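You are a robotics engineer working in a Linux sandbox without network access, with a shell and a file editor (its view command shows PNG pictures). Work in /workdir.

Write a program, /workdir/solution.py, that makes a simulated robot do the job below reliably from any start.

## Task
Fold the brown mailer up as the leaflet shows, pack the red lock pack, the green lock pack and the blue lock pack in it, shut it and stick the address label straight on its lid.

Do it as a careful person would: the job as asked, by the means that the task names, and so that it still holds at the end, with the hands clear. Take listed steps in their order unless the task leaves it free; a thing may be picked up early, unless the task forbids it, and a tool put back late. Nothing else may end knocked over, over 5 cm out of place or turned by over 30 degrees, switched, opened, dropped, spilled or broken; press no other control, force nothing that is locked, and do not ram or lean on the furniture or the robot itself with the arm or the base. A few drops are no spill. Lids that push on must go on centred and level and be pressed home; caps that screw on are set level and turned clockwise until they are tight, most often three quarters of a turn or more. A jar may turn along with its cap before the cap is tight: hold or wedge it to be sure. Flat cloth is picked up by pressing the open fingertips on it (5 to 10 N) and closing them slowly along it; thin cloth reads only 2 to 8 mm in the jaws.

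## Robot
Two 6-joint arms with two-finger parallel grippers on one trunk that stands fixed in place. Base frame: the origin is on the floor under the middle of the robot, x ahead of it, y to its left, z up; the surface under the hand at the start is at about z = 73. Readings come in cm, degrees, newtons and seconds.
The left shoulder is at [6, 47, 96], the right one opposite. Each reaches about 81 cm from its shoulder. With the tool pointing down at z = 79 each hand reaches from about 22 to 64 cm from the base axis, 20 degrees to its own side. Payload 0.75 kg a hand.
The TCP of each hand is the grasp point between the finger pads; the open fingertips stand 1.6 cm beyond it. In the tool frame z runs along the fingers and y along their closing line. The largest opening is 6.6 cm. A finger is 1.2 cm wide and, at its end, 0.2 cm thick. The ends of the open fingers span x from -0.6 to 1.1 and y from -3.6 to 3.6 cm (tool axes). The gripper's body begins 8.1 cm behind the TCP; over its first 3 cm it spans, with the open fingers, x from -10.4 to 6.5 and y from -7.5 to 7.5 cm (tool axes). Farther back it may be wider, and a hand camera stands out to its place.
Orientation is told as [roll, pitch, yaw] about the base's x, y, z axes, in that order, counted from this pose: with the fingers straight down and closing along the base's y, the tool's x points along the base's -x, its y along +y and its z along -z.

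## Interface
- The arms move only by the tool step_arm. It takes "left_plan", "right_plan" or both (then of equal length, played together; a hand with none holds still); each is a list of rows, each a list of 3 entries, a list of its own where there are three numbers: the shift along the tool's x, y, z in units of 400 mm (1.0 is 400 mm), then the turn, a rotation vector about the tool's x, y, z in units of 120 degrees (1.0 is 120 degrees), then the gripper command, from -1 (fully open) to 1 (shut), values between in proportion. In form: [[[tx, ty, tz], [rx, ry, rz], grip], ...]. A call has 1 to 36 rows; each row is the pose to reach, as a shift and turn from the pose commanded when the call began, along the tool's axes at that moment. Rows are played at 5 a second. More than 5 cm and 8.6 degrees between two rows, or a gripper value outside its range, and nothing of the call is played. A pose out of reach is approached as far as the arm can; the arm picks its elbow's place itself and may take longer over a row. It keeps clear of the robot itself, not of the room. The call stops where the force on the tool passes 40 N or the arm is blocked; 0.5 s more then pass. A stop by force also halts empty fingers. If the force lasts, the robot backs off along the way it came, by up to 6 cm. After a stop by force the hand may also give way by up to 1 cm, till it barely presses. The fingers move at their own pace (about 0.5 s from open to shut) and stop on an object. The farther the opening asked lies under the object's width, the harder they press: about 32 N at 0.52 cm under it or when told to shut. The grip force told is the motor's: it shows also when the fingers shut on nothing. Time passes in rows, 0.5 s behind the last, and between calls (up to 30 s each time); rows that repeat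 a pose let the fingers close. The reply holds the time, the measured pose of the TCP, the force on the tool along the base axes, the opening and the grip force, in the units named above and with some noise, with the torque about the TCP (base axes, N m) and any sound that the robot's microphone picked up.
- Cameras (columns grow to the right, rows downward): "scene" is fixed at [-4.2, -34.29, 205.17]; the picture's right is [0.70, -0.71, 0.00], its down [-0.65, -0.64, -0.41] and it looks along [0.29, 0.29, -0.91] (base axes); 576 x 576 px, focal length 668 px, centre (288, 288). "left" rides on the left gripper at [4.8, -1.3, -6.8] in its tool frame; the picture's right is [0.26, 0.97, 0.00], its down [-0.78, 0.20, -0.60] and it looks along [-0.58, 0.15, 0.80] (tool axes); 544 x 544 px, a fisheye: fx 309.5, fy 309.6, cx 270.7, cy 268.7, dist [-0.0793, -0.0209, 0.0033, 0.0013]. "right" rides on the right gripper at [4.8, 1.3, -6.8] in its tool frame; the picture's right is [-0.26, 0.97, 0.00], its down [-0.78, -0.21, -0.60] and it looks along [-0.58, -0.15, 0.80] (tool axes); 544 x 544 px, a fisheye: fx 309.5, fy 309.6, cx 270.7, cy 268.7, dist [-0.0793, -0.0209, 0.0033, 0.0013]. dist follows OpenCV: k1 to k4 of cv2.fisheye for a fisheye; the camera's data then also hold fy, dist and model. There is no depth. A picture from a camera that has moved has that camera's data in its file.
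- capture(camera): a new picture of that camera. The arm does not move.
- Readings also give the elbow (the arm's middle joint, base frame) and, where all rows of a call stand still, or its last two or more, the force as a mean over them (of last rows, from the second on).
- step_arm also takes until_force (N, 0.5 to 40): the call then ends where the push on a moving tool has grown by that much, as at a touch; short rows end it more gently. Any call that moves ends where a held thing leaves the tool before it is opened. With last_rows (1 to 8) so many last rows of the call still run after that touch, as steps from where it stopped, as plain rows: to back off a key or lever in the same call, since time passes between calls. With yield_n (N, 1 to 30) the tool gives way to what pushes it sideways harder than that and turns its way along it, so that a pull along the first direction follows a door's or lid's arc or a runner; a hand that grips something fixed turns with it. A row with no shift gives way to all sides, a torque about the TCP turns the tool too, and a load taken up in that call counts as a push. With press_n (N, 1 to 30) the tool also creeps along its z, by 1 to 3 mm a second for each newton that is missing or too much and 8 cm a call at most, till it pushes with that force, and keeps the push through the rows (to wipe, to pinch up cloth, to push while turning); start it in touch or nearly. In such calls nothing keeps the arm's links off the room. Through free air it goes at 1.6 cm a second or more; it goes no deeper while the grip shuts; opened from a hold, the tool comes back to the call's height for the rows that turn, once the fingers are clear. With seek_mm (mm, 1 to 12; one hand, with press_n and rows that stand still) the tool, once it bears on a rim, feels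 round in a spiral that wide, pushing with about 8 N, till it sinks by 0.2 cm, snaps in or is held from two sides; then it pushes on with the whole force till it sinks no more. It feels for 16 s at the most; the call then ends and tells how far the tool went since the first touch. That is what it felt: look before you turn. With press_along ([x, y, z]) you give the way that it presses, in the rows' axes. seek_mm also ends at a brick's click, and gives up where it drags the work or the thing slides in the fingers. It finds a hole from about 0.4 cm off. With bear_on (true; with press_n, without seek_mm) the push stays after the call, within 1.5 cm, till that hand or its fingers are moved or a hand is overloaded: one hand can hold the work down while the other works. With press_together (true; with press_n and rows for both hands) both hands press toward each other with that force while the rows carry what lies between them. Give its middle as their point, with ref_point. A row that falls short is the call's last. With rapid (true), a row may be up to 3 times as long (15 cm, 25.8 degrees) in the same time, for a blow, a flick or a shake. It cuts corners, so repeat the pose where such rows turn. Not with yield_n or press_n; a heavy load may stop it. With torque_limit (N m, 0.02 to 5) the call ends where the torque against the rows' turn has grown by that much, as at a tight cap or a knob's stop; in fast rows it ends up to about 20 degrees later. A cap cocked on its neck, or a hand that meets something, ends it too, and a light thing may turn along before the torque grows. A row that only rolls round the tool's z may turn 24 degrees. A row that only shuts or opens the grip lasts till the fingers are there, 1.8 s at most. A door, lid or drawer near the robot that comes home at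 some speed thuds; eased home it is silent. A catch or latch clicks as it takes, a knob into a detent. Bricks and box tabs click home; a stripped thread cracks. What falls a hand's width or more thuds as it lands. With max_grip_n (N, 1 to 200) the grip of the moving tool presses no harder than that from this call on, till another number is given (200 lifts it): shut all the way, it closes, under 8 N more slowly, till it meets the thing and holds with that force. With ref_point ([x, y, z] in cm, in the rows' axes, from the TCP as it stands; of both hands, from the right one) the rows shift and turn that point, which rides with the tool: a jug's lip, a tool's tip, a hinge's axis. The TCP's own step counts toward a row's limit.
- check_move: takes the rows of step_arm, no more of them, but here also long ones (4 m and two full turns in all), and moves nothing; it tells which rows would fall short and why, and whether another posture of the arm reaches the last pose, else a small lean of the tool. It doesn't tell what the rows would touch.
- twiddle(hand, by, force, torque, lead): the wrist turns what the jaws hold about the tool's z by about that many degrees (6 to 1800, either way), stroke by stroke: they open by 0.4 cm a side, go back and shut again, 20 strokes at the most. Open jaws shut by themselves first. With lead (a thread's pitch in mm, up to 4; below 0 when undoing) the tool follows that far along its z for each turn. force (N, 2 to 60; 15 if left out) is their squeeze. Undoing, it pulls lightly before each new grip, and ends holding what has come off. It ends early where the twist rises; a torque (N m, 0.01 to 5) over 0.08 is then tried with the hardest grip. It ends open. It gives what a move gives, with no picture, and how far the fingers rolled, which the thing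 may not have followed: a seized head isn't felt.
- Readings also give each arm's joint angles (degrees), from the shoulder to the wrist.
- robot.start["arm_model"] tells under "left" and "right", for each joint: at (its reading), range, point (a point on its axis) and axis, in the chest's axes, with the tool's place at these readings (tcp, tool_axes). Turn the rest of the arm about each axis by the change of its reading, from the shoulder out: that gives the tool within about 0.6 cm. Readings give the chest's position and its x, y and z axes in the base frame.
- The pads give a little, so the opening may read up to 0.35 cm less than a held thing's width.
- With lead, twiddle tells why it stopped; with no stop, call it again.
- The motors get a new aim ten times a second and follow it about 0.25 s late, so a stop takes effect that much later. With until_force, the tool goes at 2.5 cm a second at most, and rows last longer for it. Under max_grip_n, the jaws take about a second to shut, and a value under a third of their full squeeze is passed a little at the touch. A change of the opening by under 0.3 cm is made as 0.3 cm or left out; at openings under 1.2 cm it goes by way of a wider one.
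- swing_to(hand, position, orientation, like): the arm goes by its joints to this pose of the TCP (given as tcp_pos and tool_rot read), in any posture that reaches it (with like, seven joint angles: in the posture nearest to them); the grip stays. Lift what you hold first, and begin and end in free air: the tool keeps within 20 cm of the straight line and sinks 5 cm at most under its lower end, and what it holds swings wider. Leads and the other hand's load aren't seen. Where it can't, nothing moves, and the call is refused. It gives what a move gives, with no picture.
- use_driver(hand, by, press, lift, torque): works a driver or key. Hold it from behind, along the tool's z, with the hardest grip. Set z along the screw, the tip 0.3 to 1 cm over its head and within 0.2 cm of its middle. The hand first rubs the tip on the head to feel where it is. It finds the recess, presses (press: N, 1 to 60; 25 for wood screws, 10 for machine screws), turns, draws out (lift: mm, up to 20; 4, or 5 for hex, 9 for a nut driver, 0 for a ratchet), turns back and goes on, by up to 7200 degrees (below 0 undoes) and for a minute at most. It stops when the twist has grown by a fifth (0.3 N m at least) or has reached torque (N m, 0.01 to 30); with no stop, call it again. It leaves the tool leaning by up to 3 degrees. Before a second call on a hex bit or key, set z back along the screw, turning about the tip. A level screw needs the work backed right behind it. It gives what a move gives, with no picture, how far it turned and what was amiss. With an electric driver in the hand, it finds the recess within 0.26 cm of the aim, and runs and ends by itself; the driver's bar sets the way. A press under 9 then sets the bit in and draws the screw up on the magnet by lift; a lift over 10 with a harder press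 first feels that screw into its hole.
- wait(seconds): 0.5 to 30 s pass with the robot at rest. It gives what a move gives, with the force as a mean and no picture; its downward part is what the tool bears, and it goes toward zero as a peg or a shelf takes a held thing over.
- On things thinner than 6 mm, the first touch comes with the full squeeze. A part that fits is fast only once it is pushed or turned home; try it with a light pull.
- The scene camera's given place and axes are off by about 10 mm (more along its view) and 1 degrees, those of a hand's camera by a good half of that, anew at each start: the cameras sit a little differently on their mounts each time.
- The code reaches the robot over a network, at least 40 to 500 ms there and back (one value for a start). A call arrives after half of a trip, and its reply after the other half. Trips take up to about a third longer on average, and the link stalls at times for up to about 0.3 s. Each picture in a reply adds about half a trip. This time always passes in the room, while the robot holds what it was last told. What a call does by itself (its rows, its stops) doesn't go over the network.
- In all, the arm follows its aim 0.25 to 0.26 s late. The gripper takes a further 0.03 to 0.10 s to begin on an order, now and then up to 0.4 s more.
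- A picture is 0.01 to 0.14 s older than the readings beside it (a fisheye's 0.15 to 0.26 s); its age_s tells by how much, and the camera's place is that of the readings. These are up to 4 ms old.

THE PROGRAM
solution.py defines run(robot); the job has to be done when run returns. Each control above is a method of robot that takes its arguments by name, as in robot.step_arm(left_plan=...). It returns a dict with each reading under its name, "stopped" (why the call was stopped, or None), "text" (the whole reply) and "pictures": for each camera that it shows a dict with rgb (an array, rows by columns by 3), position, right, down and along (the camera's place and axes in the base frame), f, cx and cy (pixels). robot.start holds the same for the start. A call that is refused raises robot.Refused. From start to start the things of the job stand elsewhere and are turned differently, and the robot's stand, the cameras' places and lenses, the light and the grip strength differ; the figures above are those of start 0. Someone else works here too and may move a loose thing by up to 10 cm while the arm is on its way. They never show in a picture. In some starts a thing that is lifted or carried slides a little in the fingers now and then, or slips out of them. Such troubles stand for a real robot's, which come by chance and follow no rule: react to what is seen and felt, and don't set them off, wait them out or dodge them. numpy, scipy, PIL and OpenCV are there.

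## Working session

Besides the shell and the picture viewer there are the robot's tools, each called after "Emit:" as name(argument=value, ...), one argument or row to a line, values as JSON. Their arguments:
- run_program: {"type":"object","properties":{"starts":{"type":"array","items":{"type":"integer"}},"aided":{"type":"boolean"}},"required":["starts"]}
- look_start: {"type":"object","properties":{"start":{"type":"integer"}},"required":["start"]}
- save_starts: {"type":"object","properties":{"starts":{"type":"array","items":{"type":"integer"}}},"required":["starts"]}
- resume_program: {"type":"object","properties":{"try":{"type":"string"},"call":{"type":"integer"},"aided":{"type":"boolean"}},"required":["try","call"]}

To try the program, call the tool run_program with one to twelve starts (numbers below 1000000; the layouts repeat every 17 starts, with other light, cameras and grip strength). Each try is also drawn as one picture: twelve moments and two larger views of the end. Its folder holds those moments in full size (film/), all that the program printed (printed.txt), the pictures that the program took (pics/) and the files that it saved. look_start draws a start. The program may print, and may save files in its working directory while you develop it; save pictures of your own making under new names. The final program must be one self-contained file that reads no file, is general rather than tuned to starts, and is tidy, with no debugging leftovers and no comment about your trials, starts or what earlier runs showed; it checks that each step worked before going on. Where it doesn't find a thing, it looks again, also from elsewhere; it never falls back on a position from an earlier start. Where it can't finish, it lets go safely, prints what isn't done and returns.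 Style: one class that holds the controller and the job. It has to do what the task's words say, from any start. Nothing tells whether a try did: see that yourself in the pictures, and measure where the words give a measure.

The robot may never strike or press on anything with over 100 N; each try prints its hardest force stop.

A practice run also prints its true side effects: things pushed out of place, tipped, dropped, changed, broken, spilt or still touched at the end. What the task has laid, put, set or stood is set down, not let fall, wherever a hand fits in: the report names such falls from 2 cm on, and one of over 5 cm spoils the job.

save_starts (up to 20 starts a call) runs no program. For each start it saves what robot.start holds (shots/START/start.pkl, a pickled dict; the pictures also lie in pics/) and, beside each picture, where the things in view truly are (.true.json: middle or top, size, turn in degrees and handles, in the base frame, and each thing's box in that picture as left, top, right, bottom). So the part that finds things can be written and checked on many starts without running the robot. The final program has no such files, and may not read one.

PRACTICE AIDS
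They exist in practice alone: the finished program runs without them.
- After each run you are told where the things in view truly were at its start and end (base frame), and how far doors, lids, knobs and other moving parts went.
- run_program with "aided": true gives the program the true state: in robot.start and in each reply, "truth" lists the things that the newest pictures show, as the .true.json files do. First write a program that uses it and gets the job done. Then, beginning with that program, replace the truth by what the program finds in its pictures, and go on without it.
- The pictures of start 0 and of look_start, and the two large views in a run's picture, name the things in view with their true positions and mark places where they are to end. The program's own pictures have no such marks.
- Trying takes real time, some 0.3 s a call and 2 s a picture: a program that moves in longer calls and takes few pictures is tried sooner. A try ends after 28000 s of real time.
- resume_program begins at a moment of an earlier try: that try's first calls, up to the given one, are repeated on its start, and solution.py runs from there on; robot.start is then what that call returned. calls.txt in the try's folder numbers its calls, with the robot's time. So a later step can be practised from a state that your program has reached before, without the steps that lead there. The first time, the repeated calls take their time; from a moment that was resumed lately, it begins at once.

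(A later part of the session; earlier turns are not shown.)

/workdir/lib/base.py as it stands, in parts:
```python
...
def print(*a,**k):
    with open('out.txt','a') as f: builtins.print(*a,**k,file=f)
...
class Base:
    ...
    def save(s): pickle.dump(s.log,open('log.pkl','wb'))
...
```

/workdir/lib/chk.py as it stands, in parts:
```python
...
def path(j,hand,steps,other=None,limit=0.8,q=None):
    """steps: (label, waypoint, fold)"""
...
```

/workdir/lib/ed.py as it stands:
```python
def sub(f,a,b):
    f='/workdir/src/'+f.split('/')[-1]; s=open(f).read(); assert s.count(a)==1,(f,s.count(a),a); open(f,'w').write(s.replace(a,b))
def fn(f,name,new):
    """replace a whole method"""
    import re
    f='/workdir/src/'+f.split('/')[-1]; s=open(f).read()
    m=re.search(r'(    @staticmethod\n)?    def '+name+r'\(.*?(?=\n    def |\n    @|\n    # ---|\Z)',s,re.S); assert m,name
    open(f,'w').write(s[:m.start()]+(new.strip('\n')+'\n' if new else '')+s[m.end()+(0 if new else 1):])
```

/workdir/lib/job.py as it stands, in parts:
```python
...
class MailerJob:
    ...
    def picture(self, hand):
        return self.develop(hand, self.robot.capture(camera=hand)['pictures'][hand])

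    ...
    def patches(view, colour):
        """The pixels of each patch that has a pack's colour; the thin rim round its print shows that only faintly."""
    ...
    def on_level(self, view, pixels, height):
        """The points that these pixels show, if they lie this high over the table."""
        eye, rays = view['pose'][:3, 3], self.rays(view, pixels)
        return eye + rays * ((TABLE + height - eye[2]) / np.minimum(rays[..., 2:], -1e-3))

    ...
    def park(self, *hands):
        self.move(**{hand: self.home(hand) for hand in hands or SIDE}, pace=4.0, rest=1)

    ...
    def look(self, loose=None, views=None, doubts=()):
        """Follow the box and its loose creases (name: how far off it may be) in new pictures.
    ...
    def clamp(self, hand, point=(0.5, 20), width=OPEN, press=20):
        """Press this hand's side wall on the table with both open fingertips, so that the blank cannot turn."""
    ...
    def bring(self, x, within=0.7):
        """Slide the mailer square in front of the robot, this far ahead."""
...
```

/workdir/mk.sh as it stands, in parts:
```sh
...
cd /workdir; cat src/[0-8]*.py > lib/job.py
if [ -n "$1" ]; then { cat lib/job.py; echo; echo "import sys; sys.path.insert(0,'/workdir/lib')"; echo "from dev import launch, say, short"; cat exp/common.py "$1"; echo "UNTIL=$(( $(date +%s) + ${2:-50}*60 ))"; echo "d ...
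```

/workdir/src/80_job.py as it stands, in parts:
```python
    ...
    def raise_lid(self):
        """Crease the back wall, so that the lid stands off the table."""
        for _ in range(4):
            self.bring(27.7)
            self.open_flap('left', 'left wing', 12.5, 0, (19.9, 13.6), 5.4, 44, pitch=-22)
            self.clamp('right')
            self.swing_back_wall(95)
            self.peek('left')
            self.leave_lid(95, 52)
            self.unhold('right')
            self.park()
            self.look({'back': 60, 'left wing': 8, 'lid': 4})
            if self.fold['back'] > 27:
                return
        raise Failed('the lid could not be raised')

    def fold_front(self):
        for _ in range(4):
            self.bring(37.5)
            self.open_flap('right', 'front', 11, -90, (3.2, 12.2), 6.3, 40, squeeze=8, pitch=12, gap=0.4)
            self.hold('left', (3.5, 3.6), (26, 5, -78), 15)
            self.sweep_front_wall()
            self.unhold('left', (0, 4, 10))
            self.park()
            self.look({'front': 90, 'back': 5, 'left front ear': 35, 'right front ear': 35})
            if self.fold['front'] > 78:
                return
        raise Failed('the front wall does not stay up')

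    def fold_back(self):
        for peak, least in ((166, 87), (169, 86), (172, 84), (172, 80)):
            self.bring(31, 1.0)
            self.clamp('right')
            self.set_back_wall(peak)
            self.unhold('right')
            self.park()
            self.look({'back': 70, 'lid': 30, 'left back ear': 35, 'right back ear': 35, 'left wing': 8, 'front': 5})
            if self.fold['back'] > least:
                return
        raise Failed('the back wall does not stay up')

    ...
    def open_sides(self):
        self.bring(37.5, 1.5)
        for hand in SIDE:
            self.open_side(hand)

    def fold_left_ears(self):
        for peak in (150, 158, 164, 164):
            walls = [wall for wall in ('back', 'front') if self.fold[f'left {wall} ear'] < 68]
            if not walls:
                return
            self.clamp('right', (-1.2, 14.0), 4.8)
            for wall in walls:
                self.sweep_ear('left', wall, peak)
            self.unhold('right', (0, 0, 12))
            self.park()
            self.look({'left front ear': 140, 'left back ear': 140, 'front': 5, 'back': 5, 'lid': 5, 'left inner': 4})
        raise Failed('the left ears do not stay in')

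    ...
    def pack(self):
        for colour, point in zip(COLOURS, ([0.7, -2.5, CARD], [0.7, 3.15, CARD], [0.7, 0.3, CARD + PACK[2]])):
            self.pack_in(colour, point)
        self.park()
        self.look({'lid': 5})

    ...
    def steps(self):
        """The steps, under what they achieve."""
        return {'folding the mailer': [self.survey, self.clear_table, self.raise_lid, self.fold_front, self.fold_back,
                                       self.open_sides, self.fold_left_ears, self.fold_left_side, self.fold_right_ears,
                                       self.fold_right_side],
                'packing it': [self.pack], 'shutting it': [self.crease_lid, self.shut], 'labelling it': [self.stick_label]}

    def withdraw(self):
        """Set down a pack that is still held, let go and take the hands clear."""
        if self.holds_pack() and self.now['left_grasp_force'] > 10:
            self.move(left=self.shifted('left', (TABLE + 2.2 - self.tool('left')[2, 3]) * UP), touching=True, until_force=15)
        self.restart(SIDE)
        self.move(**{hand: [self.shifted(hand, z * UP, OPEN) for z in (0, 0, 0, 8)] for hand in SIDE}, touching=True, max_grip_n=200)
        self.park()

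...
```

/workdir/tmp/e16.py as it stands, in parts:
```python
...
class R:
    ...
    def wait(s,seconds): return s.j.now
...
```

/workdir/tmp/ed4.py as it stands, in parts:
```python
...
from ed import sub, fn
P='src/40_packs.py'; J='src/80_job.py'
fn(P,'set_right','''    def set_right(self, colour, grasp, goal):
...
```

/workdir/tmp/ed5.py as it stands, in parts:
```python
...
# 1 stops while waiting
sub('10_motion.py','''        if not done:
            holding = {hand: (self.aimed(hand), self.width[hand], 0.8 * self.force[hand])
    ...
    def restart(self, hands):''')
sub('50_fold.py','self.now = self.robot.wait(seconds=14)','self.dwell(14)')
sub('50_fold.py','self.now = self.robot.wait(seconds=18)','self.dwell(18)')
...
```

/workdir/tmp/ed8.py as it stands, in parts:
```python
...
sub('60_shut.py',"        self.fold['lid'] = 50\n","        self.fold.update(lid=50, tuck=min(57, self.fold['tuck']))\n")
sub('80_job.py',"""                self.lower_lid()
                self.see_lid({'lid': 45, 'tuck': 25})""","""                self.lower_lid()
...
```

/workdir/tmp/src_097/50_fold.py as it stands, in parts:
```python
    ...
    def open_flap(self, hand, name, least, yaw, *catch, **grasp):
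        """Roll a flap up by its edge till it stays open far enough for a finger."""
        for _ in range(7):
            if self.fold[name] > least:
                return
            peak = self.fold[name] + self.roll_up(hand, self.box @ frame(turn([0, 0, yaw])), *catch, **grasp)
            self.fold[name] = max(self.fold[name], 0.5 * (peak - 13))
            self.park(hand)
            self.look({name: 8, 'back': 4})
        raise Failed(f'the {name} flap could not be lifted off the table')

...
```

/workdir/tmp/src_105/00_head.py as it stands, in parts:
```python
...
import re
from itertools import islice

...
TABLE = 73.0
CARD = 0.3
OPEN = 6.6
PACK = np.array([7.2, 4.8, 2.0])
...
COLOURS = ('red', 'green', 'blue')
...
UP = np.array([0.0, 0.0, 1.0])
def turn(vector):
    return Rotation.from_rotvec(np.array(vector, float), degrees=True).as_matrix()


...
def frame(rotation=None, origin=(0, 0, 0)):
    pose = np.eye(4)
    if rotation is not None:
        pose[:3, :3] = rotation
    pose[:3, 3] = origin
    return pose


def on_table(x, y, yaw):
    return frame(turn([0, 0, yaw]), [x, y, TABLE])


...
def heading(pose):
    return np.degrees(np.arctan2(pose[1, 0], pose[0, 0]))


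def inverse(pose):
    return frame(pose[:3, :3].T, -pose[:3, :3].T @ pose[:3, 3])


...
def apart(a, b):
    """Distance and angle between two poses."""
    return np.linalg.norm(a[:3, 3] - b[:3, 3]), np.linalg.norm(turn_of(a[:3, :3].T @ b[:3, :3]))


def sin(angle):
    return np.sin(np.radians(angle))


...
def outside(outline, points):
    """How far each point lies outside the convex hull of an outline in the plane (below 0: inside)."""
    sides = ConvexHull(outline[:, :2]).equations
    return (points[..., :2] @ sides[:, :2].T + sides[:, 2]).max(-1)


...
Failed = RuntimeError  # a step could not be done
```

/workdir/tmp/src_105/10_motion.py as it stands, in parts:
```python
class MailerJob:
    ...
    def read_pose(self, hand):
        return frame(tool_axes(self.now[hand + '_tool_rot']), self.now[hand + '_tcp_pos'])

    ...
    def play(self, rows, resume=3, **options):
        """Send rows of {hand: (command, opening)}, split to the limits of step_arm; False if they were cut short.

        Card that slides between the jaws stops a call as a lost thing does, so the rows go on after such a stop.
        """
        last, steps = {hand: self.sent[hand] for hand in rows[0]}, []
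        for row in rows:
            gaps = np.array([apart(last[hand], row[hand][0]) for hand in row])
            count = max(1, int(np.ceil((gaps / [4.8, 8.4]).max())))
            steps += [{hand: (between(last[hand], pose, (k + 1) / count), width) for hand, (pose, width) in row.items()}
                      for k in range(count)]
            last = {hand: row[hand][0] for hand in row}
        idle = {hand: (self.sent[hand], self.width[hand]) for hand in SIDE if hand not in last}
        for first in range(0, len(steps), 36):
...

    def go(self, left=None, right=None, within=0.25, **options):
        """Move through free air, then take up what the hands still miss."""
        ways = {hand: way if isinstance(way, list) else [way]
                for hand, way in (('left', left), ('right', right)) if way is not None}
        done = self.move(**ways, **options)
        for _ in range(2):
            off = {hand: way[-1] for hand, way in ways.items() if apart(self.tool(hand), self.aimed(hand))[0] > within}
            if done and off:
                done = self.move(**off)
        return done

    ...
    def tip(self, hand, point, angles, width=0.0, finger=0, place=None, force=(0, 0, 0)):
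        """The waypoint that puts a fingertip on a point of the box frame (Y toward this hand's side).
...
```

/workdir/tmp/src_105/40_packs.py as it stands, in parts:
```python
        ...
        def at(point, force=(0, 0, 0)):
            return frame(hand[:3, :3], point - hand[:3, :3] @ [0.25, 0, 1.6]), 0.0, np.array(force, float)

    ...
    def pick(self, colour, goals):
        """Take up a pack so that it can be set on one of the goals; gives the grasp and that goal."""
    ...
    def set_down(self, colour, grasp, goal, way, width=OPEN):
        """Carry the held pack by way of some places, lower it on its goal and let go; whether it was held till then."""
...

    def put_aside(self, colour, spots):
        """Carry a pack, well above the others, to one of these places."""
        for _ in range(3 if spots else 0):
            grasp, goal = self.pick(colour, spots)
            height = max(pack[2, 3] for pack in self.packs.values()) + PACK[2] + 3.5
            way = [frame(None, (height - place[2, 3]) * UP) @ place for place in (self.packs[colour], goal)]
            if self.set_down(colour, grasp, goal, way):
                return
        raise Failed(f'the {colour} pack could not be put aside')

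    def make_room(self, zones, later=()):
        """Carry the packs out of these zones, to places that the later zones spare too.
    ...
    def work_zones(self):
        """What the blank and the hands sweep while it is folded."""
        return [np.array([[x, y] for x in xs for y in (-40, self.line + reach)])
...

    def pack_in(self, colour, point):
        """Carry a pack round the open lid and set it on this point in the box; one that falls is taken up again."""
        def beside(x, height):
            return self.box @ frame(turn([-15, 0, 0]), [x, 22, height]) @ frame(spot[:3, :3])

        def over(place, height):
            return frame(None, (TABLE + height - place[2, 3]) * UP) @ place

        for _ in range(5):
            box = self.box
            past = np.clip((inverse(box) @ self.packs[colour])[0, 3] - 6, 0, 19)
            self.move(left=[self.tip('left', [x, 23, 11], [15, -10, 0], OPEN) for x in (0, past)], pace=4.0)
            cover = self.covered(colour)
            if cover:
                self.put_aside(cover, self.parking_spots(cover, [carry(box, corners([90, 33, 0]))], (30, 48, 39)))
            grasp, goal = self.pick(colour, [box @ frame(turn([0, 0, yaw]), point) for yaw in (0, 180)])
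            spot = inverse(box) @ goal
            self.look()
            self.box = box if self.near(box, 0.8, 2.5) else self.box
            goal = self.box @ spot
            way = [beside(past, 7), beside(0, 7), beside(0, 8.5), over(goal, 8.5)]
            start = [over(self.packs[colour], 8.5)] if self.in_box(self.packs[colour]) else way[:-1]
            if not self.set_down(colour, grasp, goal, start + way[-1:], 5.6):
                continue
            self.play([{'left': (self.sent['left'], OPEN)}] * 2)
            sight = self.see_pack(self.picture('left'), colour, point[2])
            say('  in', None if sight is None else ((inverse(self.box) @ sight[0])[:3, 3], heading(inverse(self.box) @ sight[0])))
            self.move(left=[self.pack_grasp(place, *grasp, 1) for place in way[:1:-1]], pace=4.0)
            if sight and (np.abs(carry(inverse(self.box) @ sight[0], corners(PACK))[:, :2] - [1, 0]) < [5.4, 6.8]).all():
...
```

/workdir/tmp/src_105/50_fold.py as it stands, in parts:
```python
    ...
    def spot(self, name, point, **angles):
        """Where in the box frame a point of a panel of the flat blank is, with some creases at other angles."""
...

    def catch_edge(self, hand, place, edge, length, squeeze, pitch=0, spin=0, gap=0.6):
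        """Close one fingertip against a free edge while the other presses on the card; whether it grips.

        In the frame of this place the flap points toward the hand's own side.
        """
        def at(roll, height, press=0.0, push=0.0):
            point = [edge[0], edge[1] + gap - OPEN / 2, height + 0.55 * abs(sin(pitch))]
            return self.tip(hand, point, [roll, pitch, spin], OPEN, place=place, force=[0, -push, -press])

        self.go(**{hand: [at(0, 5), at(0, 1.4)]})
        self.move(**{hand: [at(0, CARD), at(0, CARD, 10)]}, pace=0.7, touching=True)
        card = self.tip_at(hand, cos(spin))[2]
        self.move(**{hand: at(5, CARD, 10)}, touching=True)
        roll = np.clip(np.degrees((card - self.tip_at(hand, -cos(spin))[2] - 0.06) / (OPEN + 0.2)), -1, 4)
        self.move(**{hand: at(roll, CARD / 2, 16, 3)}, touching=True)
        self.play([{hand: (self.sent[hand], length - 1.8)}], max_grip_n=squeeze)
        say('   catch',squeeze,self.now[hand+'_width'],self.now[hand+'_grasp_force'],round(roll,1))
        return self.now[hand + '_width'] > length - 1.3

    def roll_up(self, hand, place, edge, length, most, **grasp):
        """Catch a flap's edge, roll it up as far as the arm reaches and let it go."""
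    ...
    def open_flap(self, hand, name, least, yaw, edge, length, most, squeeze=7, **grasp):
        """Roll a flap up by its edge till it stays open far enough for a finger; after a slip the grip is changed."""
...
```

```bash
cd /workdir && cat src/25_things.py | sed -n 1,100p; tail -12 runs/105_start119/calls.txt; cat runs/105_start119/printed.txt | tail -40
```

```text
    # ------------------------------------------------------------------ packs and label in pictures

    @staticmethod
    def patches(view, colour):
        """The pixels of each patch that has a pack's colour; the thin rim round its print shows that only faintly."""
        warm, red = view['warm'], view['red']
        strength = np.minimum(*{'red': (red / 0.7, warm / 0.7), 'green': (-red / 0.4, (warm - red) / 0.1),
                                'blue': (-warm / 0.55, (red - warm) / 0.25)}[colour])
        strength = strength * (view['hidden'] < 0.5) * (view['light'] > 2.6)
        strong, faint = strength > 1, (strength > 0.4) & (view['light'] > 4.0)
        faint &= ~binary_dilation(strong, iterations=3)
        count, parts = cv2.connectedComponents(binary_dilation(strong | faint, iterations=3).astype(np.uint8))
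        return [np.argwhere((parts == part) & (strong | faint))[:, ::-1]
                for part in np.flatnonzero(np.bincount(parts[strong], minlength=count) > 60)]

    def on_level(self, view, pixels, height):
        """The points that these pixels show, if they lie this high over the table."""
        eye, rays = view['pose'][:3, 3], self.rays(view, pixels)
        return eye + rays * ((TABLE + height - eye[2]) / np.minimum(rays[..., 2:], -1e-3))

    def expected(self, colour, point):
        """Whether a point is near where this pack was last known to be."""
        return colour in self.packs and np.hypot(*self.packs[colour][:2, 3] - point[:2]) < 9

    def glimpse(self, view, colour):
        """Roughly where a pack is that shows near its last place, however it lies, or None."""
        spreads = [self.on_level(view, pixels, 3.0) for pixels in sorted(self.patches(view, colour), key=len) if len(pixels) > 300]
        middles = [(points.min(0) + points.max(0)) / 2 for points in spreads]
        middles = [middle for middle in middles if self.expected(colour, middle)]
        return on_table(*middles[-1][:2], heading(self.packs[colour])) if middles else None

    def see_pack(self, view, colour, level=None):
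        """A pack's pose from its outline and how well that is seen, or None; it may lie on another pack."""
        others, sights = [pack for name, pack in self.packs.items() if name != colour], []
        for pixels in self.patches(view, colour):
            x, y, _ = self.on_level(view, pixels, PACK[2]).mean(0)
            tops = [pack[2, 3] + PACK[2] - TABLE for pack in others if np.hypot(*pack[:2, 3] - [x, y]) < 8]
            if 14 < x < 72 and -28 < y < 44:
                for height in [0.0, *tops] if level is None else [level]:
                    pose, score = self.fit_pack(view, pixels, height, self.expected(colour, [x, y]))
                    gaps = [pack[:3, 3] - pose[:3, 3] for pack in others]
                    clash = any(abs(gap[2]) < 1 and np.hypot(*gap[:2]) < 4.2 for gap in gaps)
                    borne = height < 1 or any(gap[2] < -1 and np.hypot(*gap[:2]) < 3.5 for gap in gaps)
                    sights.append((pose, score * (1 if borne and not clash else 0.5)))
        return max((sight for sight in sights if sight[1] > 0), key=lambda sight: sight[1], default=None)

    def fit_pack(self, view, pixels, level, expected):
        """The pack that fits a patch best, and a score that is 0 unless its outline shows and, if it is not expected, its print."""
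        def filled(points):
            hull = cv2.convexHull(np.round(points * 8).astype(np.int32))
            return cv2.fillConvexPoly(np.zeros(view['hidden'].shape, np.uint8), hull, 1, shift=3)

        def pose(x):
            return frame(turn([0, 0, x[2]]), [x[0], x[1], TABLE + level])

        def outline(x):
            return self.project(view, carry(pose(x), corners(PACK)))

        seen, clear = filled(pixels), view['hidden'] < 0.5
        rim = np.argwhere(seen > cv2.erode(seen, np.ones((3, 3), np.uint8)))[::2, ::-1]
        free = self.sample(cv2.dilate(view['hidden'], np.ones((7, 7), np.uint8)), rim) < 0.5
        middle = self.on_level(view, rim, level + 1.5).mean(0)

        def misses(x):
            miss = outside(outline(x), rim)
            return np.r_[np.where(free, miss, np.maximum(miss, 0)), 0.3 * (x[:2] - middle[:2])]

        x = min((least_squares(misses, [*middle[:2], yaw], loss='soft_l1', x_scale=[1, 1, 15], max_nfev=20)
                 for yaw in (0, 60, 120)), key=lambda fit: fit.cost).x
        model, top = filled(outline(x)), filled(outline(x)[1::2]) & clear
        overlap = (seen & model)[clear].sum() / max(1, (seen | model)[clear].sum())
        shown = model[clear].sum() / max(1, model.sum())
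        white = np.hypot(view['warm'] + 0.1, view['red'] + 0.04) < 0.3
        white &= view['light'] > np.median(self.sample(view['light'], pixels)) + 0.3
        likely = 1.0 if (white & top).sum() > 0.12 * top.sum() else 0.5 * expected
        return pose(x), (overlap > 0.78 and shown > 0.6) * likely * (overlap * shown) ** 3 * np.sqrt(seen.sum())

    def see_packs(self, views, colours=COLOURS):
        """Note the best sighting of each pack in these views; gives the colours that were seen."""
        seen = []
        for colour in colours:
            sights = [sight for sight in (self.see_pack(view, colour) for view in views) if sight]
            if sights:
                self.packs[colour] = max(sights, key=lambda sight: sight[1])[0]
                seen.append(colour)
        return seen

    def spot_label(self, view):
        """Roughly where a view shows the white label on the dark top of its feeder, or None."""
        xs, ys = np.arange(10, 70, 0.25), np.arange(-62, -12, 0.25)
        grid = np.stack(np.meshgrid(xs, ys, TABLE + FEEDER[2], indexing='ij'), -1)[:, :, 0]
        pixels = self.project(view, grid)
        light = np.where(self.sample(view['hidden'], pixels, 1) > 0.5, np.nan, self.sample(view['light'], pixels))
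        light = light.astype(np.float32)
        sides = [[(x, s * 2.6, x, s * 4.2) for x in np.linspace(-1, 4, 6)] for s in (1, -1)]
        sides += [[(4.0, y, x, y) for y in (-2.2, 0, 2.2) for x in (5.5, 8)],
                  [(x, y, 5.5, y) for x in (-4.1, -1.5) for y in (-2.6, 0, 2.6)]]
        best, most = None, 0.45
        for yaw in range(-75, 76, 5):
404 1035.8 s step_arm
405 1039.6 s step_arm
406 1042.1 s step_arm
407 1042.5 s capture
408 1044.2 s step_arm
409 1047.2 s step_arm
410 1052.3 s step_arm
411 1055.3 s step_arm
412 1057.6 s step_arm
413 1062.3 s step_arm
414 1064.0 s step_arm
415 1070.1 s step_arm
  File "solution.py", line 344, in play
    self.now = self.robot.step_arm(**plans, **options)
               ~~~~~~~~~~~~~~~~~~~^^^^^^^^^^^^^^^^^^^^
    return self._answer()
           ~~~~~~~~~~~~^^
Refused: the controller broke the call off; the robot may have moved

During handling of the above exception, another exception occurred:

Traceback (most recent call last):
  File "solution.py", line 2055, in run
    MailerJob(robot).run()
    ~~~~~~~~~~~~~~~~~~~~^^
  File "solution.py", line 2049, in run
    self.withdraw()
    ~~~~~~~~~~~~~^^
  File "solution.py", line 2037, in withdraw
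    self.park()
    ~~~~~~~~~^^
  File "solution.py", line 894, in park
    self.move(**{hand: self.home(hand) for hand in hands or SIDE}, pace=4.0, rest=1)
    ~~~~~~~~~^^^^^^^^^^^^^^^^^^^^^^^^^^^^^^^^^^^^^^^^^^^^^^^^^^^^^^^^^^^^^^^^^^^^^^^
  File "solution.py", line 282, in move
    done = self.play(rows + rows[-1:] * rest, **options)
  File "solution.py", line 344, in play
    self.now = self.robot.step_arm(**plans, **options)
               ~~~~~~~~~~~~~~~~~~~^^^^^^^^^^^^^^^^^^^^
Refused: the controller broke the call off; the robot may have moved
```

```bash
cd /workdir && head -30 runs/105_start119/printed.txt; ls runs/105_start119/pics | grep png | tail -8; tail -25 runs/105_start119/calls.txt | tr '\n' ';'; echo; tail -25 runs/105_start120/calls.txt | tr '\n' ';'; sed -n 60,137p src/70_label.py
```

```text
Stopped, as the controller broke the call off; the robot may have moved. Not done: labelling it.
Traceback (most recent call last):
  File "solution.py", line 2045, in run
    step()
    ~~~~^^
  File "solution.py", line 2017, in stick_label
    self.lay_label(grip)
    ~~~~~~~~~~~~~~^^^^^^
  File "solution.py", line 1761, in lay_label
    self.park('left')
    ~~~~~~~~~^^^^^^^^
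  File "solution.py", line 894, in park
    self.move(**{hand: self.home(hand) for hand in hands or SIDE}, pace=4.0, rest=1)
    ~~~~~~~~~^^^^^^^^^^^^^^^^^^^^^^^^^^^^^^^^^^^^^^^^^^^^^^^^^^^^^^^^^^^^^^^^^^^^^^^
  File "solution.py", line 282, in move
    done = self.play(rows + rows[-1:] * rest, **options)
  File "solution.py", line 344, in play
    self.now = self.robot.step_arm(**plans, **options)
               ~~~~~~~~~~~~~~~~~~~^^^^^^^^^^^^^^^^^^^^
Refused: the controller broke the call off; the robot may have moved

During handling of the above exception, another exception occurred:

Traceback (most recent call last):
424_left.png
425_right.png
442_left.png
443_right.png
448_left.png
449_right.png
452_right.png
460_left.png
391 1007.7 s capture;392 1011.0 s step_arm;393 1014.9 s step_arm;394 1016.8 s step_arm;395 1019.1 s step_arm;396 1019.4 s capture;397 1020.0 s capture;398 1024.2 s step_arm;399 1025.3 s step_arm;400 1025.7 s capture;401 1027.5 s step_arm;402 1029.6 s step_arm;403 1032.8 s step_arm;404 1035.8 s step_arm;405 1039.6 s step_arm;406 1042.1 s step_arm;407 1042.5 s capture;408 1044.2 s step_arm;409 1047.2 s step_arm;410 1052.3 s step_arm;411 1055.3 s step_arm;412 1057.6 s step_arm;413 1062.3 s step_arm;414 1064.0 s step_arm;415 1070.1 s step_arm;
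413 968.9 s step_arm;414 969.8 s step_arm;415 970.6 s step_arm;416 972.9 s step_arm;417 973.0 s capture;418 974.5 s step_arm;419 975.4 s step_arm;420 978.0 s step_arm;421 982.7 s step_arm;422 985.6 s step_arm;423 987.7 s step_arm;424 992.1 s step_arm;425 993.6 s step_arm;426 997.5 s step_arm;427 1001.4 s step_arm;428 1003.6 s step_arm;429 1003.8 s capture;430 1009.0 s step_arm;431 1012.3 s step_arm;432 1015.6 s step_arm;433 1018.8 s step_arm;434 1019.9 s step_arm;435 1023.4 s step_arm;436 1023.5 s capture;437 1025.4 s step_arm;            elif apart(before, self.label)[0] < 1.5:
                break
        say('   label at',self.label[:3,3],heading(self.label)); lab(self)
        under, pinch = self.scoop(tilt, swing)
        self.go(right=under[:2])
        self.move(right=under[2:], pace=0.6)
        self.where('right'); lab(self)
        self.move(right=pinch, pace=0.35, touching=True, rest=3)
        lab(self)
        self.move(right=[self.label_pinch(self.label, 4.5 - 7.4 * cos(tilt), z, tilt) for z in (7.4 * sin(tilt), 10.5)],
                  pace=1.0, touching=True)

    def label_place(self):
        return self.box @ frame(None, [0, -2.3, 6.5])

    def label_over(self, place, angle, height=0.0):
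        """The waypoint that has the label's far end this high over its place, and its near end raised by this angle."""
        return self.label_pinch(place, 4.5 - 7.45 * cos(angle), 7.45 * sin(angle) + height, 30)

    def held_label(self):
        """Show the label to the left hand over the lid; how it sits in the fingers, or None if it is not there.

        A label that is held by its very end may stand up from the fingertips, so several pitches are tried.
        """
        self.go(right=[self.label_over(self.label_place(), 37, height) for height in (7, 2)])
        finger = self.tool('right') @ inverse(self.swing) @ frame([[0, -1, 0], [0, 0, -1], [1, 0, 0]], [0.25, 0, 1.6])
        guesses = [finger @ frame(turn([0, pitch, 0])) @ frame(None, [2.9, 0, 0]) for pitch in range(7, -40, -11)]
        for point, angles in (([4, 6, 17], [15, 10, 110]), ([8, 9, 13], [25, 10, 130])):
            self.move(left=self.tip('left', point, angles, OPEN), rest=2)
            view = self.picture('left')
            fits = [self.fit_label(view, guess, [1, 2, 6, 0.9, 0.7, 0.1]) for guess in guesses]
            grips = [inverse(guess) @ fit for guess, fit in zip(guesses, fits) if fit is not None]
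            say('   held',[(g[:3,3],turn_of(g[:3,:3])) for g in grips]); lab(self)
            if grips:
                grip = min(grips, key=lambda grip: np.dot(apart(grip, frame()), [3, 1]))
                return frame(turn([0, 0, heading(grip)]), grip[:3, 3] * [1, 1, 0])
        return None

    def lid_press(self, point, steps):
        """Move the left hand's shut fingertips over a point of the shut lid, through these (height, force)."""
        self.move(left=[self.tip('left', [*point[:2], 6.5 + height], [28, 16, 0], force=-force * UP) for height, force in steps],
                  pace=1.0, touching=True)

    def lay_label(self, grip):
        """Lay the label's far end on the lid, press it on, and draw the finger out from under the near end."""
        place = self.label_place() @ inverse(grip)
        self.go(right=self.label_over(place, 37, 1.2))
        self.move(right=[self.label_over(place, angle) for angle in (37, 30, 22, 14, 7)], pace=0.6, touching=True)
        lab(self)
        self.move(left=self.tip('left', [3.2, -2.3, 11], [28, 16, 0]))
        self.lid_press((3.2, -2.3), ((1, 0), (0, 0), (0, 8), (0, 8), (0, 0), (1, 0)))
        self.lid_press((1.0, -2.3), ((1, 0), (0, 0), (0, 8), (0, 8)))
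        self.move(right=[self.label_pinch(place, x, z, 30, 1.6) for x, z in ((-2.9, 0.8), (-3.6, 0.5), (-5.8, 0.4), (-6, 5))],
                  pace=0.5, touching=True)
        self.unhold('left')
        self.park('left')
        self.park('right')
        lab(self)

    def label_on_lid(self):
        """The pose in the box frame of the label that lies on the lid, or None if none is seen there."""
        for point, angles in (([0, 4, 14], [10, 0, 70]), ([2, 7, 17], [20, 5, 95])):
            self.move(left=self.tip('left', point, angles, OPEN), rest=2)
            label = self.fit_label(self.picture('left'), self.label_place(), [0, 0, 8, 1.5, 1.5, 0.1])
            if label is not None:
                return inverse(self.box) @ label
        return None

    def press_label(self, label):
        """Press the label on from end to end, and see that it lies straight."""
        for x in (3.4, 1.1, -1.1, -3.4):
            self.lid_press(carry(label, [x, 0, 0]), ((1.5, 0), (0, 0), (0, 8), (0, 8), (0, 8), (0, 0), (1.5, 0)))
        self.rise('left')
        label = self.label_on_lid()
        say('   stuck',label[:3,3],heading(label)); lab(self)
        self.park()
        if label is None or abs(heading(label)) > 8:
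            raise Failed('the label is not seen to lie straight on the lid')
```

View /workdir/runs/105_start119/film.png

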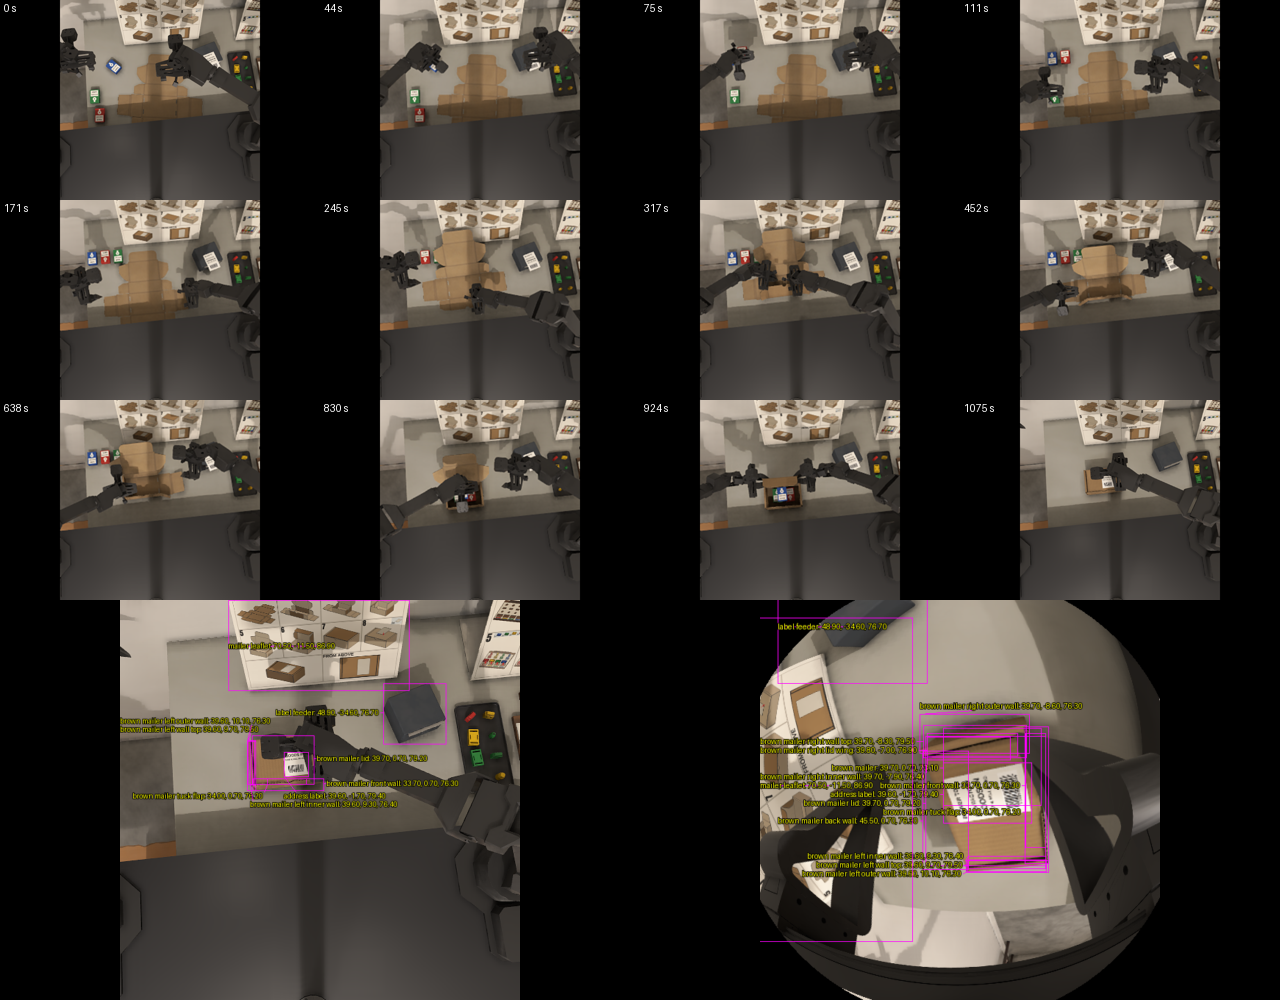

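```bash
cd /workdir && ls runs/105_start119/film runs/105_start119; cat runs/105_start119/pics/460_left.json | head -c 900; python3 - <<'E'
from PIL import Image
import glob
fs=sorted(glob.glob('/workdir/runs/105_start119/film/*'))[-3:]+['/workdir/runs/105_start119/pics/460_left.png']
ims=[Image.open(f).convert('RGB').resize((576,576)) for f in fs]
o=Image.new('RGB',(1152,1152))
for i,m in enumerate(ims): o.paste(m,(i%2*576,i//2*576))
o.save('/workdir/tmp/a.png'); print(fs)
E
```

```text
runs/105_start119:
calls.txt
film
film.png
pics
printed.txt
solution.py

runs/105_start119/film:
00_0s.png
01_44s.png
02_75s.png
03_111s.png
04_171s.png
05_245s.png
06_317s.png
07_452s.png
08_638s.png
09_830s.png
10_924s.png
11_1075s.png
{"position": [45.27, 13.1, 96.31], "right": [0.9807, -0.15, -0.1252], "down": [0.0027, -0.6301, 0.7765], "along": [-0.1954, -0.7619, -0.6176], "f": 309.5, "cx": 270.7, "cy": 268.7, "fy": 309.6, "dist": [-0.0793, -0.0209, 0.0033, 0.0013], "model": "fisheye", "age_s": 0.175}['/workdir/runs/105_start119/film/09_830s.png', '/workdir/runs/105_start119/film/10_924s.png', '/workdir/runs/105_start119/film/11_1075s.png', '/workdir/runs/105_start119/pics/460_left.png']
```

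View /workdir/tmp/a.png

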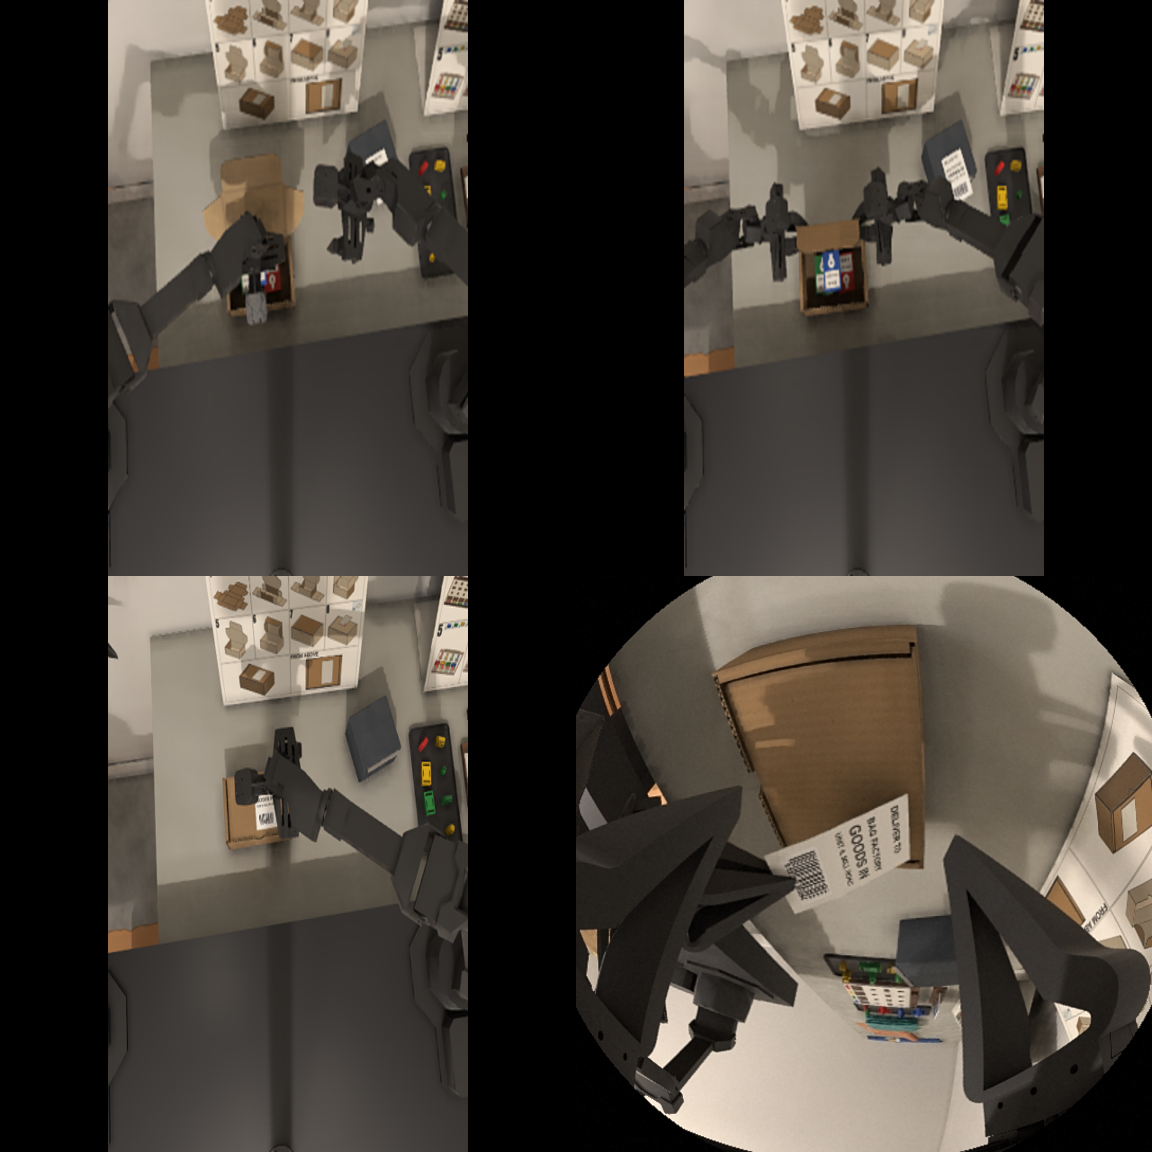

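```bash
cd /workdir && sed -n 1,60p src/00_head.py && cat lib/ed.py && cat > tmp/ed9.py <<'E'
import sys; sys.path.insert(0,'/workdir/lib')
from ed import *
# --- broken-off calls
sub('10_motion.py','''        Card that slides between the jaws stops a call as a lost thing does, so the rows go on after such a stop.
''','''        Card that slides between the jaws stops a call as a lost thing does, so the rows go on after such a stop.
        They also go on, from where the hands have got to, after a call that the controller breaks off.
''')
sub('10_motion.py','''            self.now = self.robot.step_arm(**plans, **options)
''','''            try:
                self.now = self.robot.step_arm(**plans, **options)
            except self.robot.Refused as error:
                self.catch_up(last)
                if not resume:
                    raise Failed(error) from error
                reached = np.argmin([sum(np.dot(apart(row[hand][0], self.sent[hand]), [2, 1]) for hand in row) for row in part])
                return self.play(steps[first + reached:], resume - 1, **options)
''')
sub('10_motion.py','''    def go(self, left=None''','''    def catch_up(self, hands):
        """Take new readings after a call without a reply; the commands have gone along with these hands."""
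        leads = {hand: inverse(self.read_pose(hand)) @ self.sent[hand] for hand in hands}
        self.now = self.robot.wait(seconds=0.5)
        self.sent.update({hand: self.read_pose(hand) @ lead for hand, lead in leads.items()})

    def go(self, left=None''')
sub('80_job.py','''            self.withdraw()
        else:''','''            with suppress(Failed, self.robot.Refused):
                self.withdraw()
        else:''')
# --- flaps
sub('50_fold.py','def catch_edge(self, hand, place, edge, length, squeeze, pitch=0, spin=0, gap=0.6):','def catch_edge(self, hand, place, edge, length, squeeze, press, gap, pitch=0, spin=0):')
sub('50_fold.py','''        def at(roll, height, press=0.0, push=0.0):
            point = [edge[0], edge[1] + gap - OPEN / 2, height + 0.55 * abs(sin(pitch))]
            return self.tip(hand, point, [roll, pitch, spin], OPEN, place=place, force=[0, -push, -press])
''','''        def at(roll, height, down=0.0, inward=0.0):
            point = [edge[0], edge[1] + gap - OPEN / 2, height + 0.55 * abs(sin(pitch))]
            return self.tip(hand, point, [roll, pitch, spin], OPEN, place=place, force=[0, -inward, -down])
''')
sub('50_fold.py','at(roll, CARD / 2, 16, 3)','at(roll, CARD / 2, press, 3)')
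fn('50_fold.py','open_flap','''    def open_flap(self, hand, name, least, yaw, edge, length, most, squeeze=7, gap=0.6, **grasp):
        """Roll a flap up by its edge till it stays open far enough for a finger.

        After a slip the grip is changed. The blank creeps with each go, so it is brought back while both its sides are flat.
        """
        grips = cycle(dict(squeeze=squeeze + harder, press=press, gap=gap + wider) for harder, press, wider in (
            (0, 16, 0), (1, 16, 0), (0, 21, 0.3), (-1, 16, 0.3), (2, 22, 0), (0, 20, -0.2)))
        grip, ahead = next(grips), self.box[0, 3]
        for _ in range(15):
            if self.fold[name] > least:
                return
            if self.fold['left outer'] < 25:
                self.bring(ahead, 2.6)
            angle = self.roll_up(hand, self.box @ frame(turn([0, 0, yaw])), edge, length,
                                 round(most - 0.7 * max(0, self.fold[name])), **grip, **grasp)
            grip = grip if angle else next(grips)
            self.fold[name] = max(self.fold[name], 0.5 * (self.fold[name] + angle - 13))
            self.park(hand)
            self.look({name: 8, 'back': 4})
        raise Failed(f'the {name} flap could not be lifted off the table')
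''')
# --- packs
fn('40_packs.py','put_aside','''    def lane(self, place):
        """How far ahead of the box's middle the left hand joins or leaves the lane beside the open lid, for this place."""
        return np.clip((inverse(self.box) @ place)[0, 3] - 6, 0, 19)

    def beside_lid(self, x, height, goal):
        """A place in that lane for a pack that is turned for its goal, tilted so that the hand leans away from the lid."""
        return self.box @ frame(turn([-15, 0, 0]), [x, 22, height]) @ frame((inverse(self.box) @ goal)[:3, :3])

    def put_aside(self, colour, spots):
        """Carry a pack, well above the others and round the lid if that stands up, to one of these places."""
        for _ in range(3 if spots else 0):
            grasp, goal = self.pick(colour, spots)
            height = max(pack[2, 3] for pack in self.packs.values()) + PACK[2] + 3.5
            way = [frame(None, (height - place[2, 3]) * UP) @ place for place in (self.packs[colour], goal)]
            if self.fold['back'] > 60:
                way[1:1] = [self.beside_lid(self.lane(place), height - TABLE, goal) for place in way]
            if self.set_down(colour, grasp, goal, way):
                return
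        raise Failed(f'the {colour} pack could not be put aside')
''')
sub('40_packs.py','''    def pack_in(self, colour, point):''','''    def keep_clear(self):
        """Look from the left hand's rest for packs that have been moved into the way, and put them aside again."""
        view, zones, moved = self.picture('left'), self.work_zones(), False
        for colour in COLOURS:
            last = self.packs[colour]
            for pixels in self.patches(view, colour):
                points = self.on_level(view, pixels, last[2, 3] + PACK[2] - TABLE)
                middle, within = points.mean(0), np.any([outside(zone, points) < -1 for zone in zones], 0)
                say('   clear',colour,len(pixels),round(np.hypot(*middle[:2] - last[:2, 3]),1),round(within.mean(),2))
                if len(pixels) > 300 and 1.5 < np.hypot(*middle[:2] - last[:2, 3]) < 13 and within.mean() > 0.2:
                    self.packs[colour], moved = on_table(*middle[:2], heading(last)), True
        if moved:
            self.lane_to(None)
            self.make_room(zones)
            self.park()
            self.look()

    def pack_in(self, colour, point):''')
sub('40_packs.py','''            self.lane_to(None)
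''','')
sub('40_packs.py','''        def beside(x, height):
            return self.box @ frame(turn([-15, 0, 0]), [x, 22, height]) @ frame(spot[:3, :3])

''','')
sub('40_packs.py','''        for _ in range(5):
            box = self.box
            past = np.clip((inverse(box) @ self.packs[colour])[0, 3] - 6, 0, 19)
''','''        for _ in range(7):
            box, past = self.box, self.lane(self.packs[colour])
''')
sub('40_packs.py','''(30, 48, 39)))
''','''(30, 48, 39)))
                continue
''')
sub('40_packs.py','''way = [beside(past, 7), beside(0, 7), beside(0, 8.5), over(goal, 8.5)]''','''way = [self.beside_lid(x, height, goal) for x, height in ((past, 7), (0, 7), (0, 8.5))] + [over(goal, 8.5)]''')
sub('80_job.py','''44, pitch=-22)
''','''44, pitch=-22)
            self.keep_clear()
''')
sub('80_job.py','''    def fold_front(self):
        for _ in range(4):
''','''    def fold_front(self):
        for _ in range(4):
            self.keep_clear()
''')
sub('80_job.py','''            self.bring(31, 1.0)
''','''            self.bring(31, 1.0)
            self.keep_clear()
''')
sub('80_job.py','''        self.bring(37.5, 1.5)
''','''        self.keep_clear()
        self.bring(37.5, 1.5)
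''')
sub('80_job.py','''                return
            self.clamp('right', (-1.2, 14.0), 4.8)''','''                return
            self.keep_clear()
            self.clamp('right', (-1.2, 14.0), 4.8)''')
sub('00_head.py','from itertools import islice','from contextlib import suppress\nfrom itertools import cycle, islice')
E
python3 tmp/ed9.py; ./mk.sh; diff -r tmp/src_105 src | head -30; grep -n "def outside" -A12 src/00_head.py
```

```text
"""Fold the brown mailer, pack the three lock packs, shut it and label it.

Lengths are in cm and angles in degrees. A pose is a 4 x 4 matrix. The box frame lies
on the table under the middle of the mailer's base, with X toward the lid and Y to the
left. Hand poses in it are written for either hand alike, with Y toward that hand's side.
"""
import re
from itertools import islice

import cv2
import numpy as np
from scipy.ndimage import binary_dilation, gaussian_filter, map_coordinates
from scipy.optimize import least_squares
from scipy.spatial import ConvexHull
from scipy.spatial.transform import Rotation

SIDE = {'left': 1, 'right': -1}
OTHER = {'left': 'right', 'right': 'left'}
TABLE = 73.0
CARD = 0.3
OPEN = 6.6
PACK = np.array([7.2, 4.8, 2.0])
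LABEL = np.array([9.0, 6.0, 0.0])
FEEDER = np.array([12.0, 12.0, 7.5])
PLATFORM = np.array([18.0, 83.7])  # the x and z of the upper front edge of the robot's own platform
COLOURS = ('red', 'green', 'blue')
JOINTS = [0, 1, 3, 4, 5, 6]
PLAY = np.array([0.14, 0.76, 0.48, 0.15, 0.2, 0.13])  # how far friction lets each joint trail
STIFFNESS = np.array([130, 500, 500, 140, 140, 60])  # of each joint, in N cm a degree
TIPS = np.array([[0.77, 3.4, 1.6], [0.77, -3.4, 1.6]])  # corners of the open fingers, in the tool frame
DOWN = np.diag([-1.0, 1.0, -1.0])
UP = np.array([0.0, 0.0, 1.0])


def turn(vector):
    return Rotation.from_rotvec(np.array(vector, float), degrees=True).as_matrix()


def turn_of(rotation):
    return Rotation.from_matrix(rotation).as_rotvec(degrees=True)


def tool_axes(angles):
    return Rotation.from_euler('xyz', angles, degrees=True).as_matrix() @ DOWN


def frame(rotation=None, origin=(0, 0, 0)):
    pose = np.eye(4)
    if rotation is not None:
        pose[:3, :3] = rotation
    pose[:3, 3] = origin
    return pose


def on_table(x, y, yaw):
    return frame(turn([0, 0, yaw]), [x, y, TABLE])


FLOOR = on_table(0, 0, 0)

def sub(f,a,b):
    f='/workdir/src/'+f.split('/')[-1]; s=open(f).read(); assert s.count(a)==1,(f,s.count(a),a); open(f,'w').write(s.replace(a,b))
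def fn(f,name,new):
    """replace a whole method"""
    import re
    f='/workdir/src/'+f.split('/')[-1]; s=open(f).read()
    m=re.search(r'(    @staticmethod\n)?    def '+name+r'\(.*?(?=\n    def |\n    @|\n    # ---|\Z)',s,re.S); assert m,name
    open(f,'w').write(s[:m.start()]+(new.strip('\n')+'\n' if new else '')+s[m.end()+(0 if new else 1):])
diff -r tmp/src_105/00_head.py src/00_head.py
8c8,9
< from itertools import islice
---
> from contextlib import suppress
> from itertools import cycle, islice
diff -r tmp/src_105/10_motion.py src/10_motion.py
188a189
>         They also go on, from where the hands have got to, after a call that the controller breaks off.
204c205,212
<             self.now = self.robot.step_arm(**plans, **options)
---
>             try:
>                 self.now = self.robot.step_arm(**plans, **options)
>             except self.robot.Refused as error:
>                 self.catch_up(last)
>                 if not resume:
>                     raise Failed(error) from error
>                 reached = np.argmin([sum(np.dot(apart(row[hand][0], self.sent[hand]), [2, 1]) for hand in row) for row in part])
>                 return self.play(steps[first + reached:], resume - 1, **options)
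219a228,233
> 
>     def catch_up(self, hands):
>         """Take new readings after a call without a reply; the commands have gone along with these hands."""
>         leads = {hand: inverse(self.read_pose(hand)) @ self.sent[hand] for hand in hands}
>         self.now = self.robot.wait(seconds=0.5)
>         self.sent.update({hand: self.read_pose(hand) @ lead for hand, lead in leads.items()})
diff -r tmp/src_105/40_packs.py src/40_packs.py
148a149,156
>     def lane(self, place):
103:def outside(outline, points):
104-    """How far each point lies outside the convex hull of an outline in the plane (below 0: inside)."""
105-    sides = ConvexHull(outline[:, :2]).equations
106-    return (points[..., :2] @ sides[:, :2].T + sides[:, 2]).max(-1)
107-
108-
109-def blank_panels():
110-    """The flat blank. Each panel: parent, crease's distance, outward direction, outline."""
111-    def both(half):
112-        return half + [(x, -y) for x, y in half[::-1]]
113-
114-    ear = [(6.3, 9), (6.3, 14.2), (6.6, 14.45), (10.55, 14.45), (11.95, 12.1), (12.1, 9)]
115-    wing = [(12.5, 8.2), (13.1, 10), (14.2, 11.35), (15.6, 12.45), (17.5, 13.6), (21.1, 13.6), (23.05, 8.2)]
```

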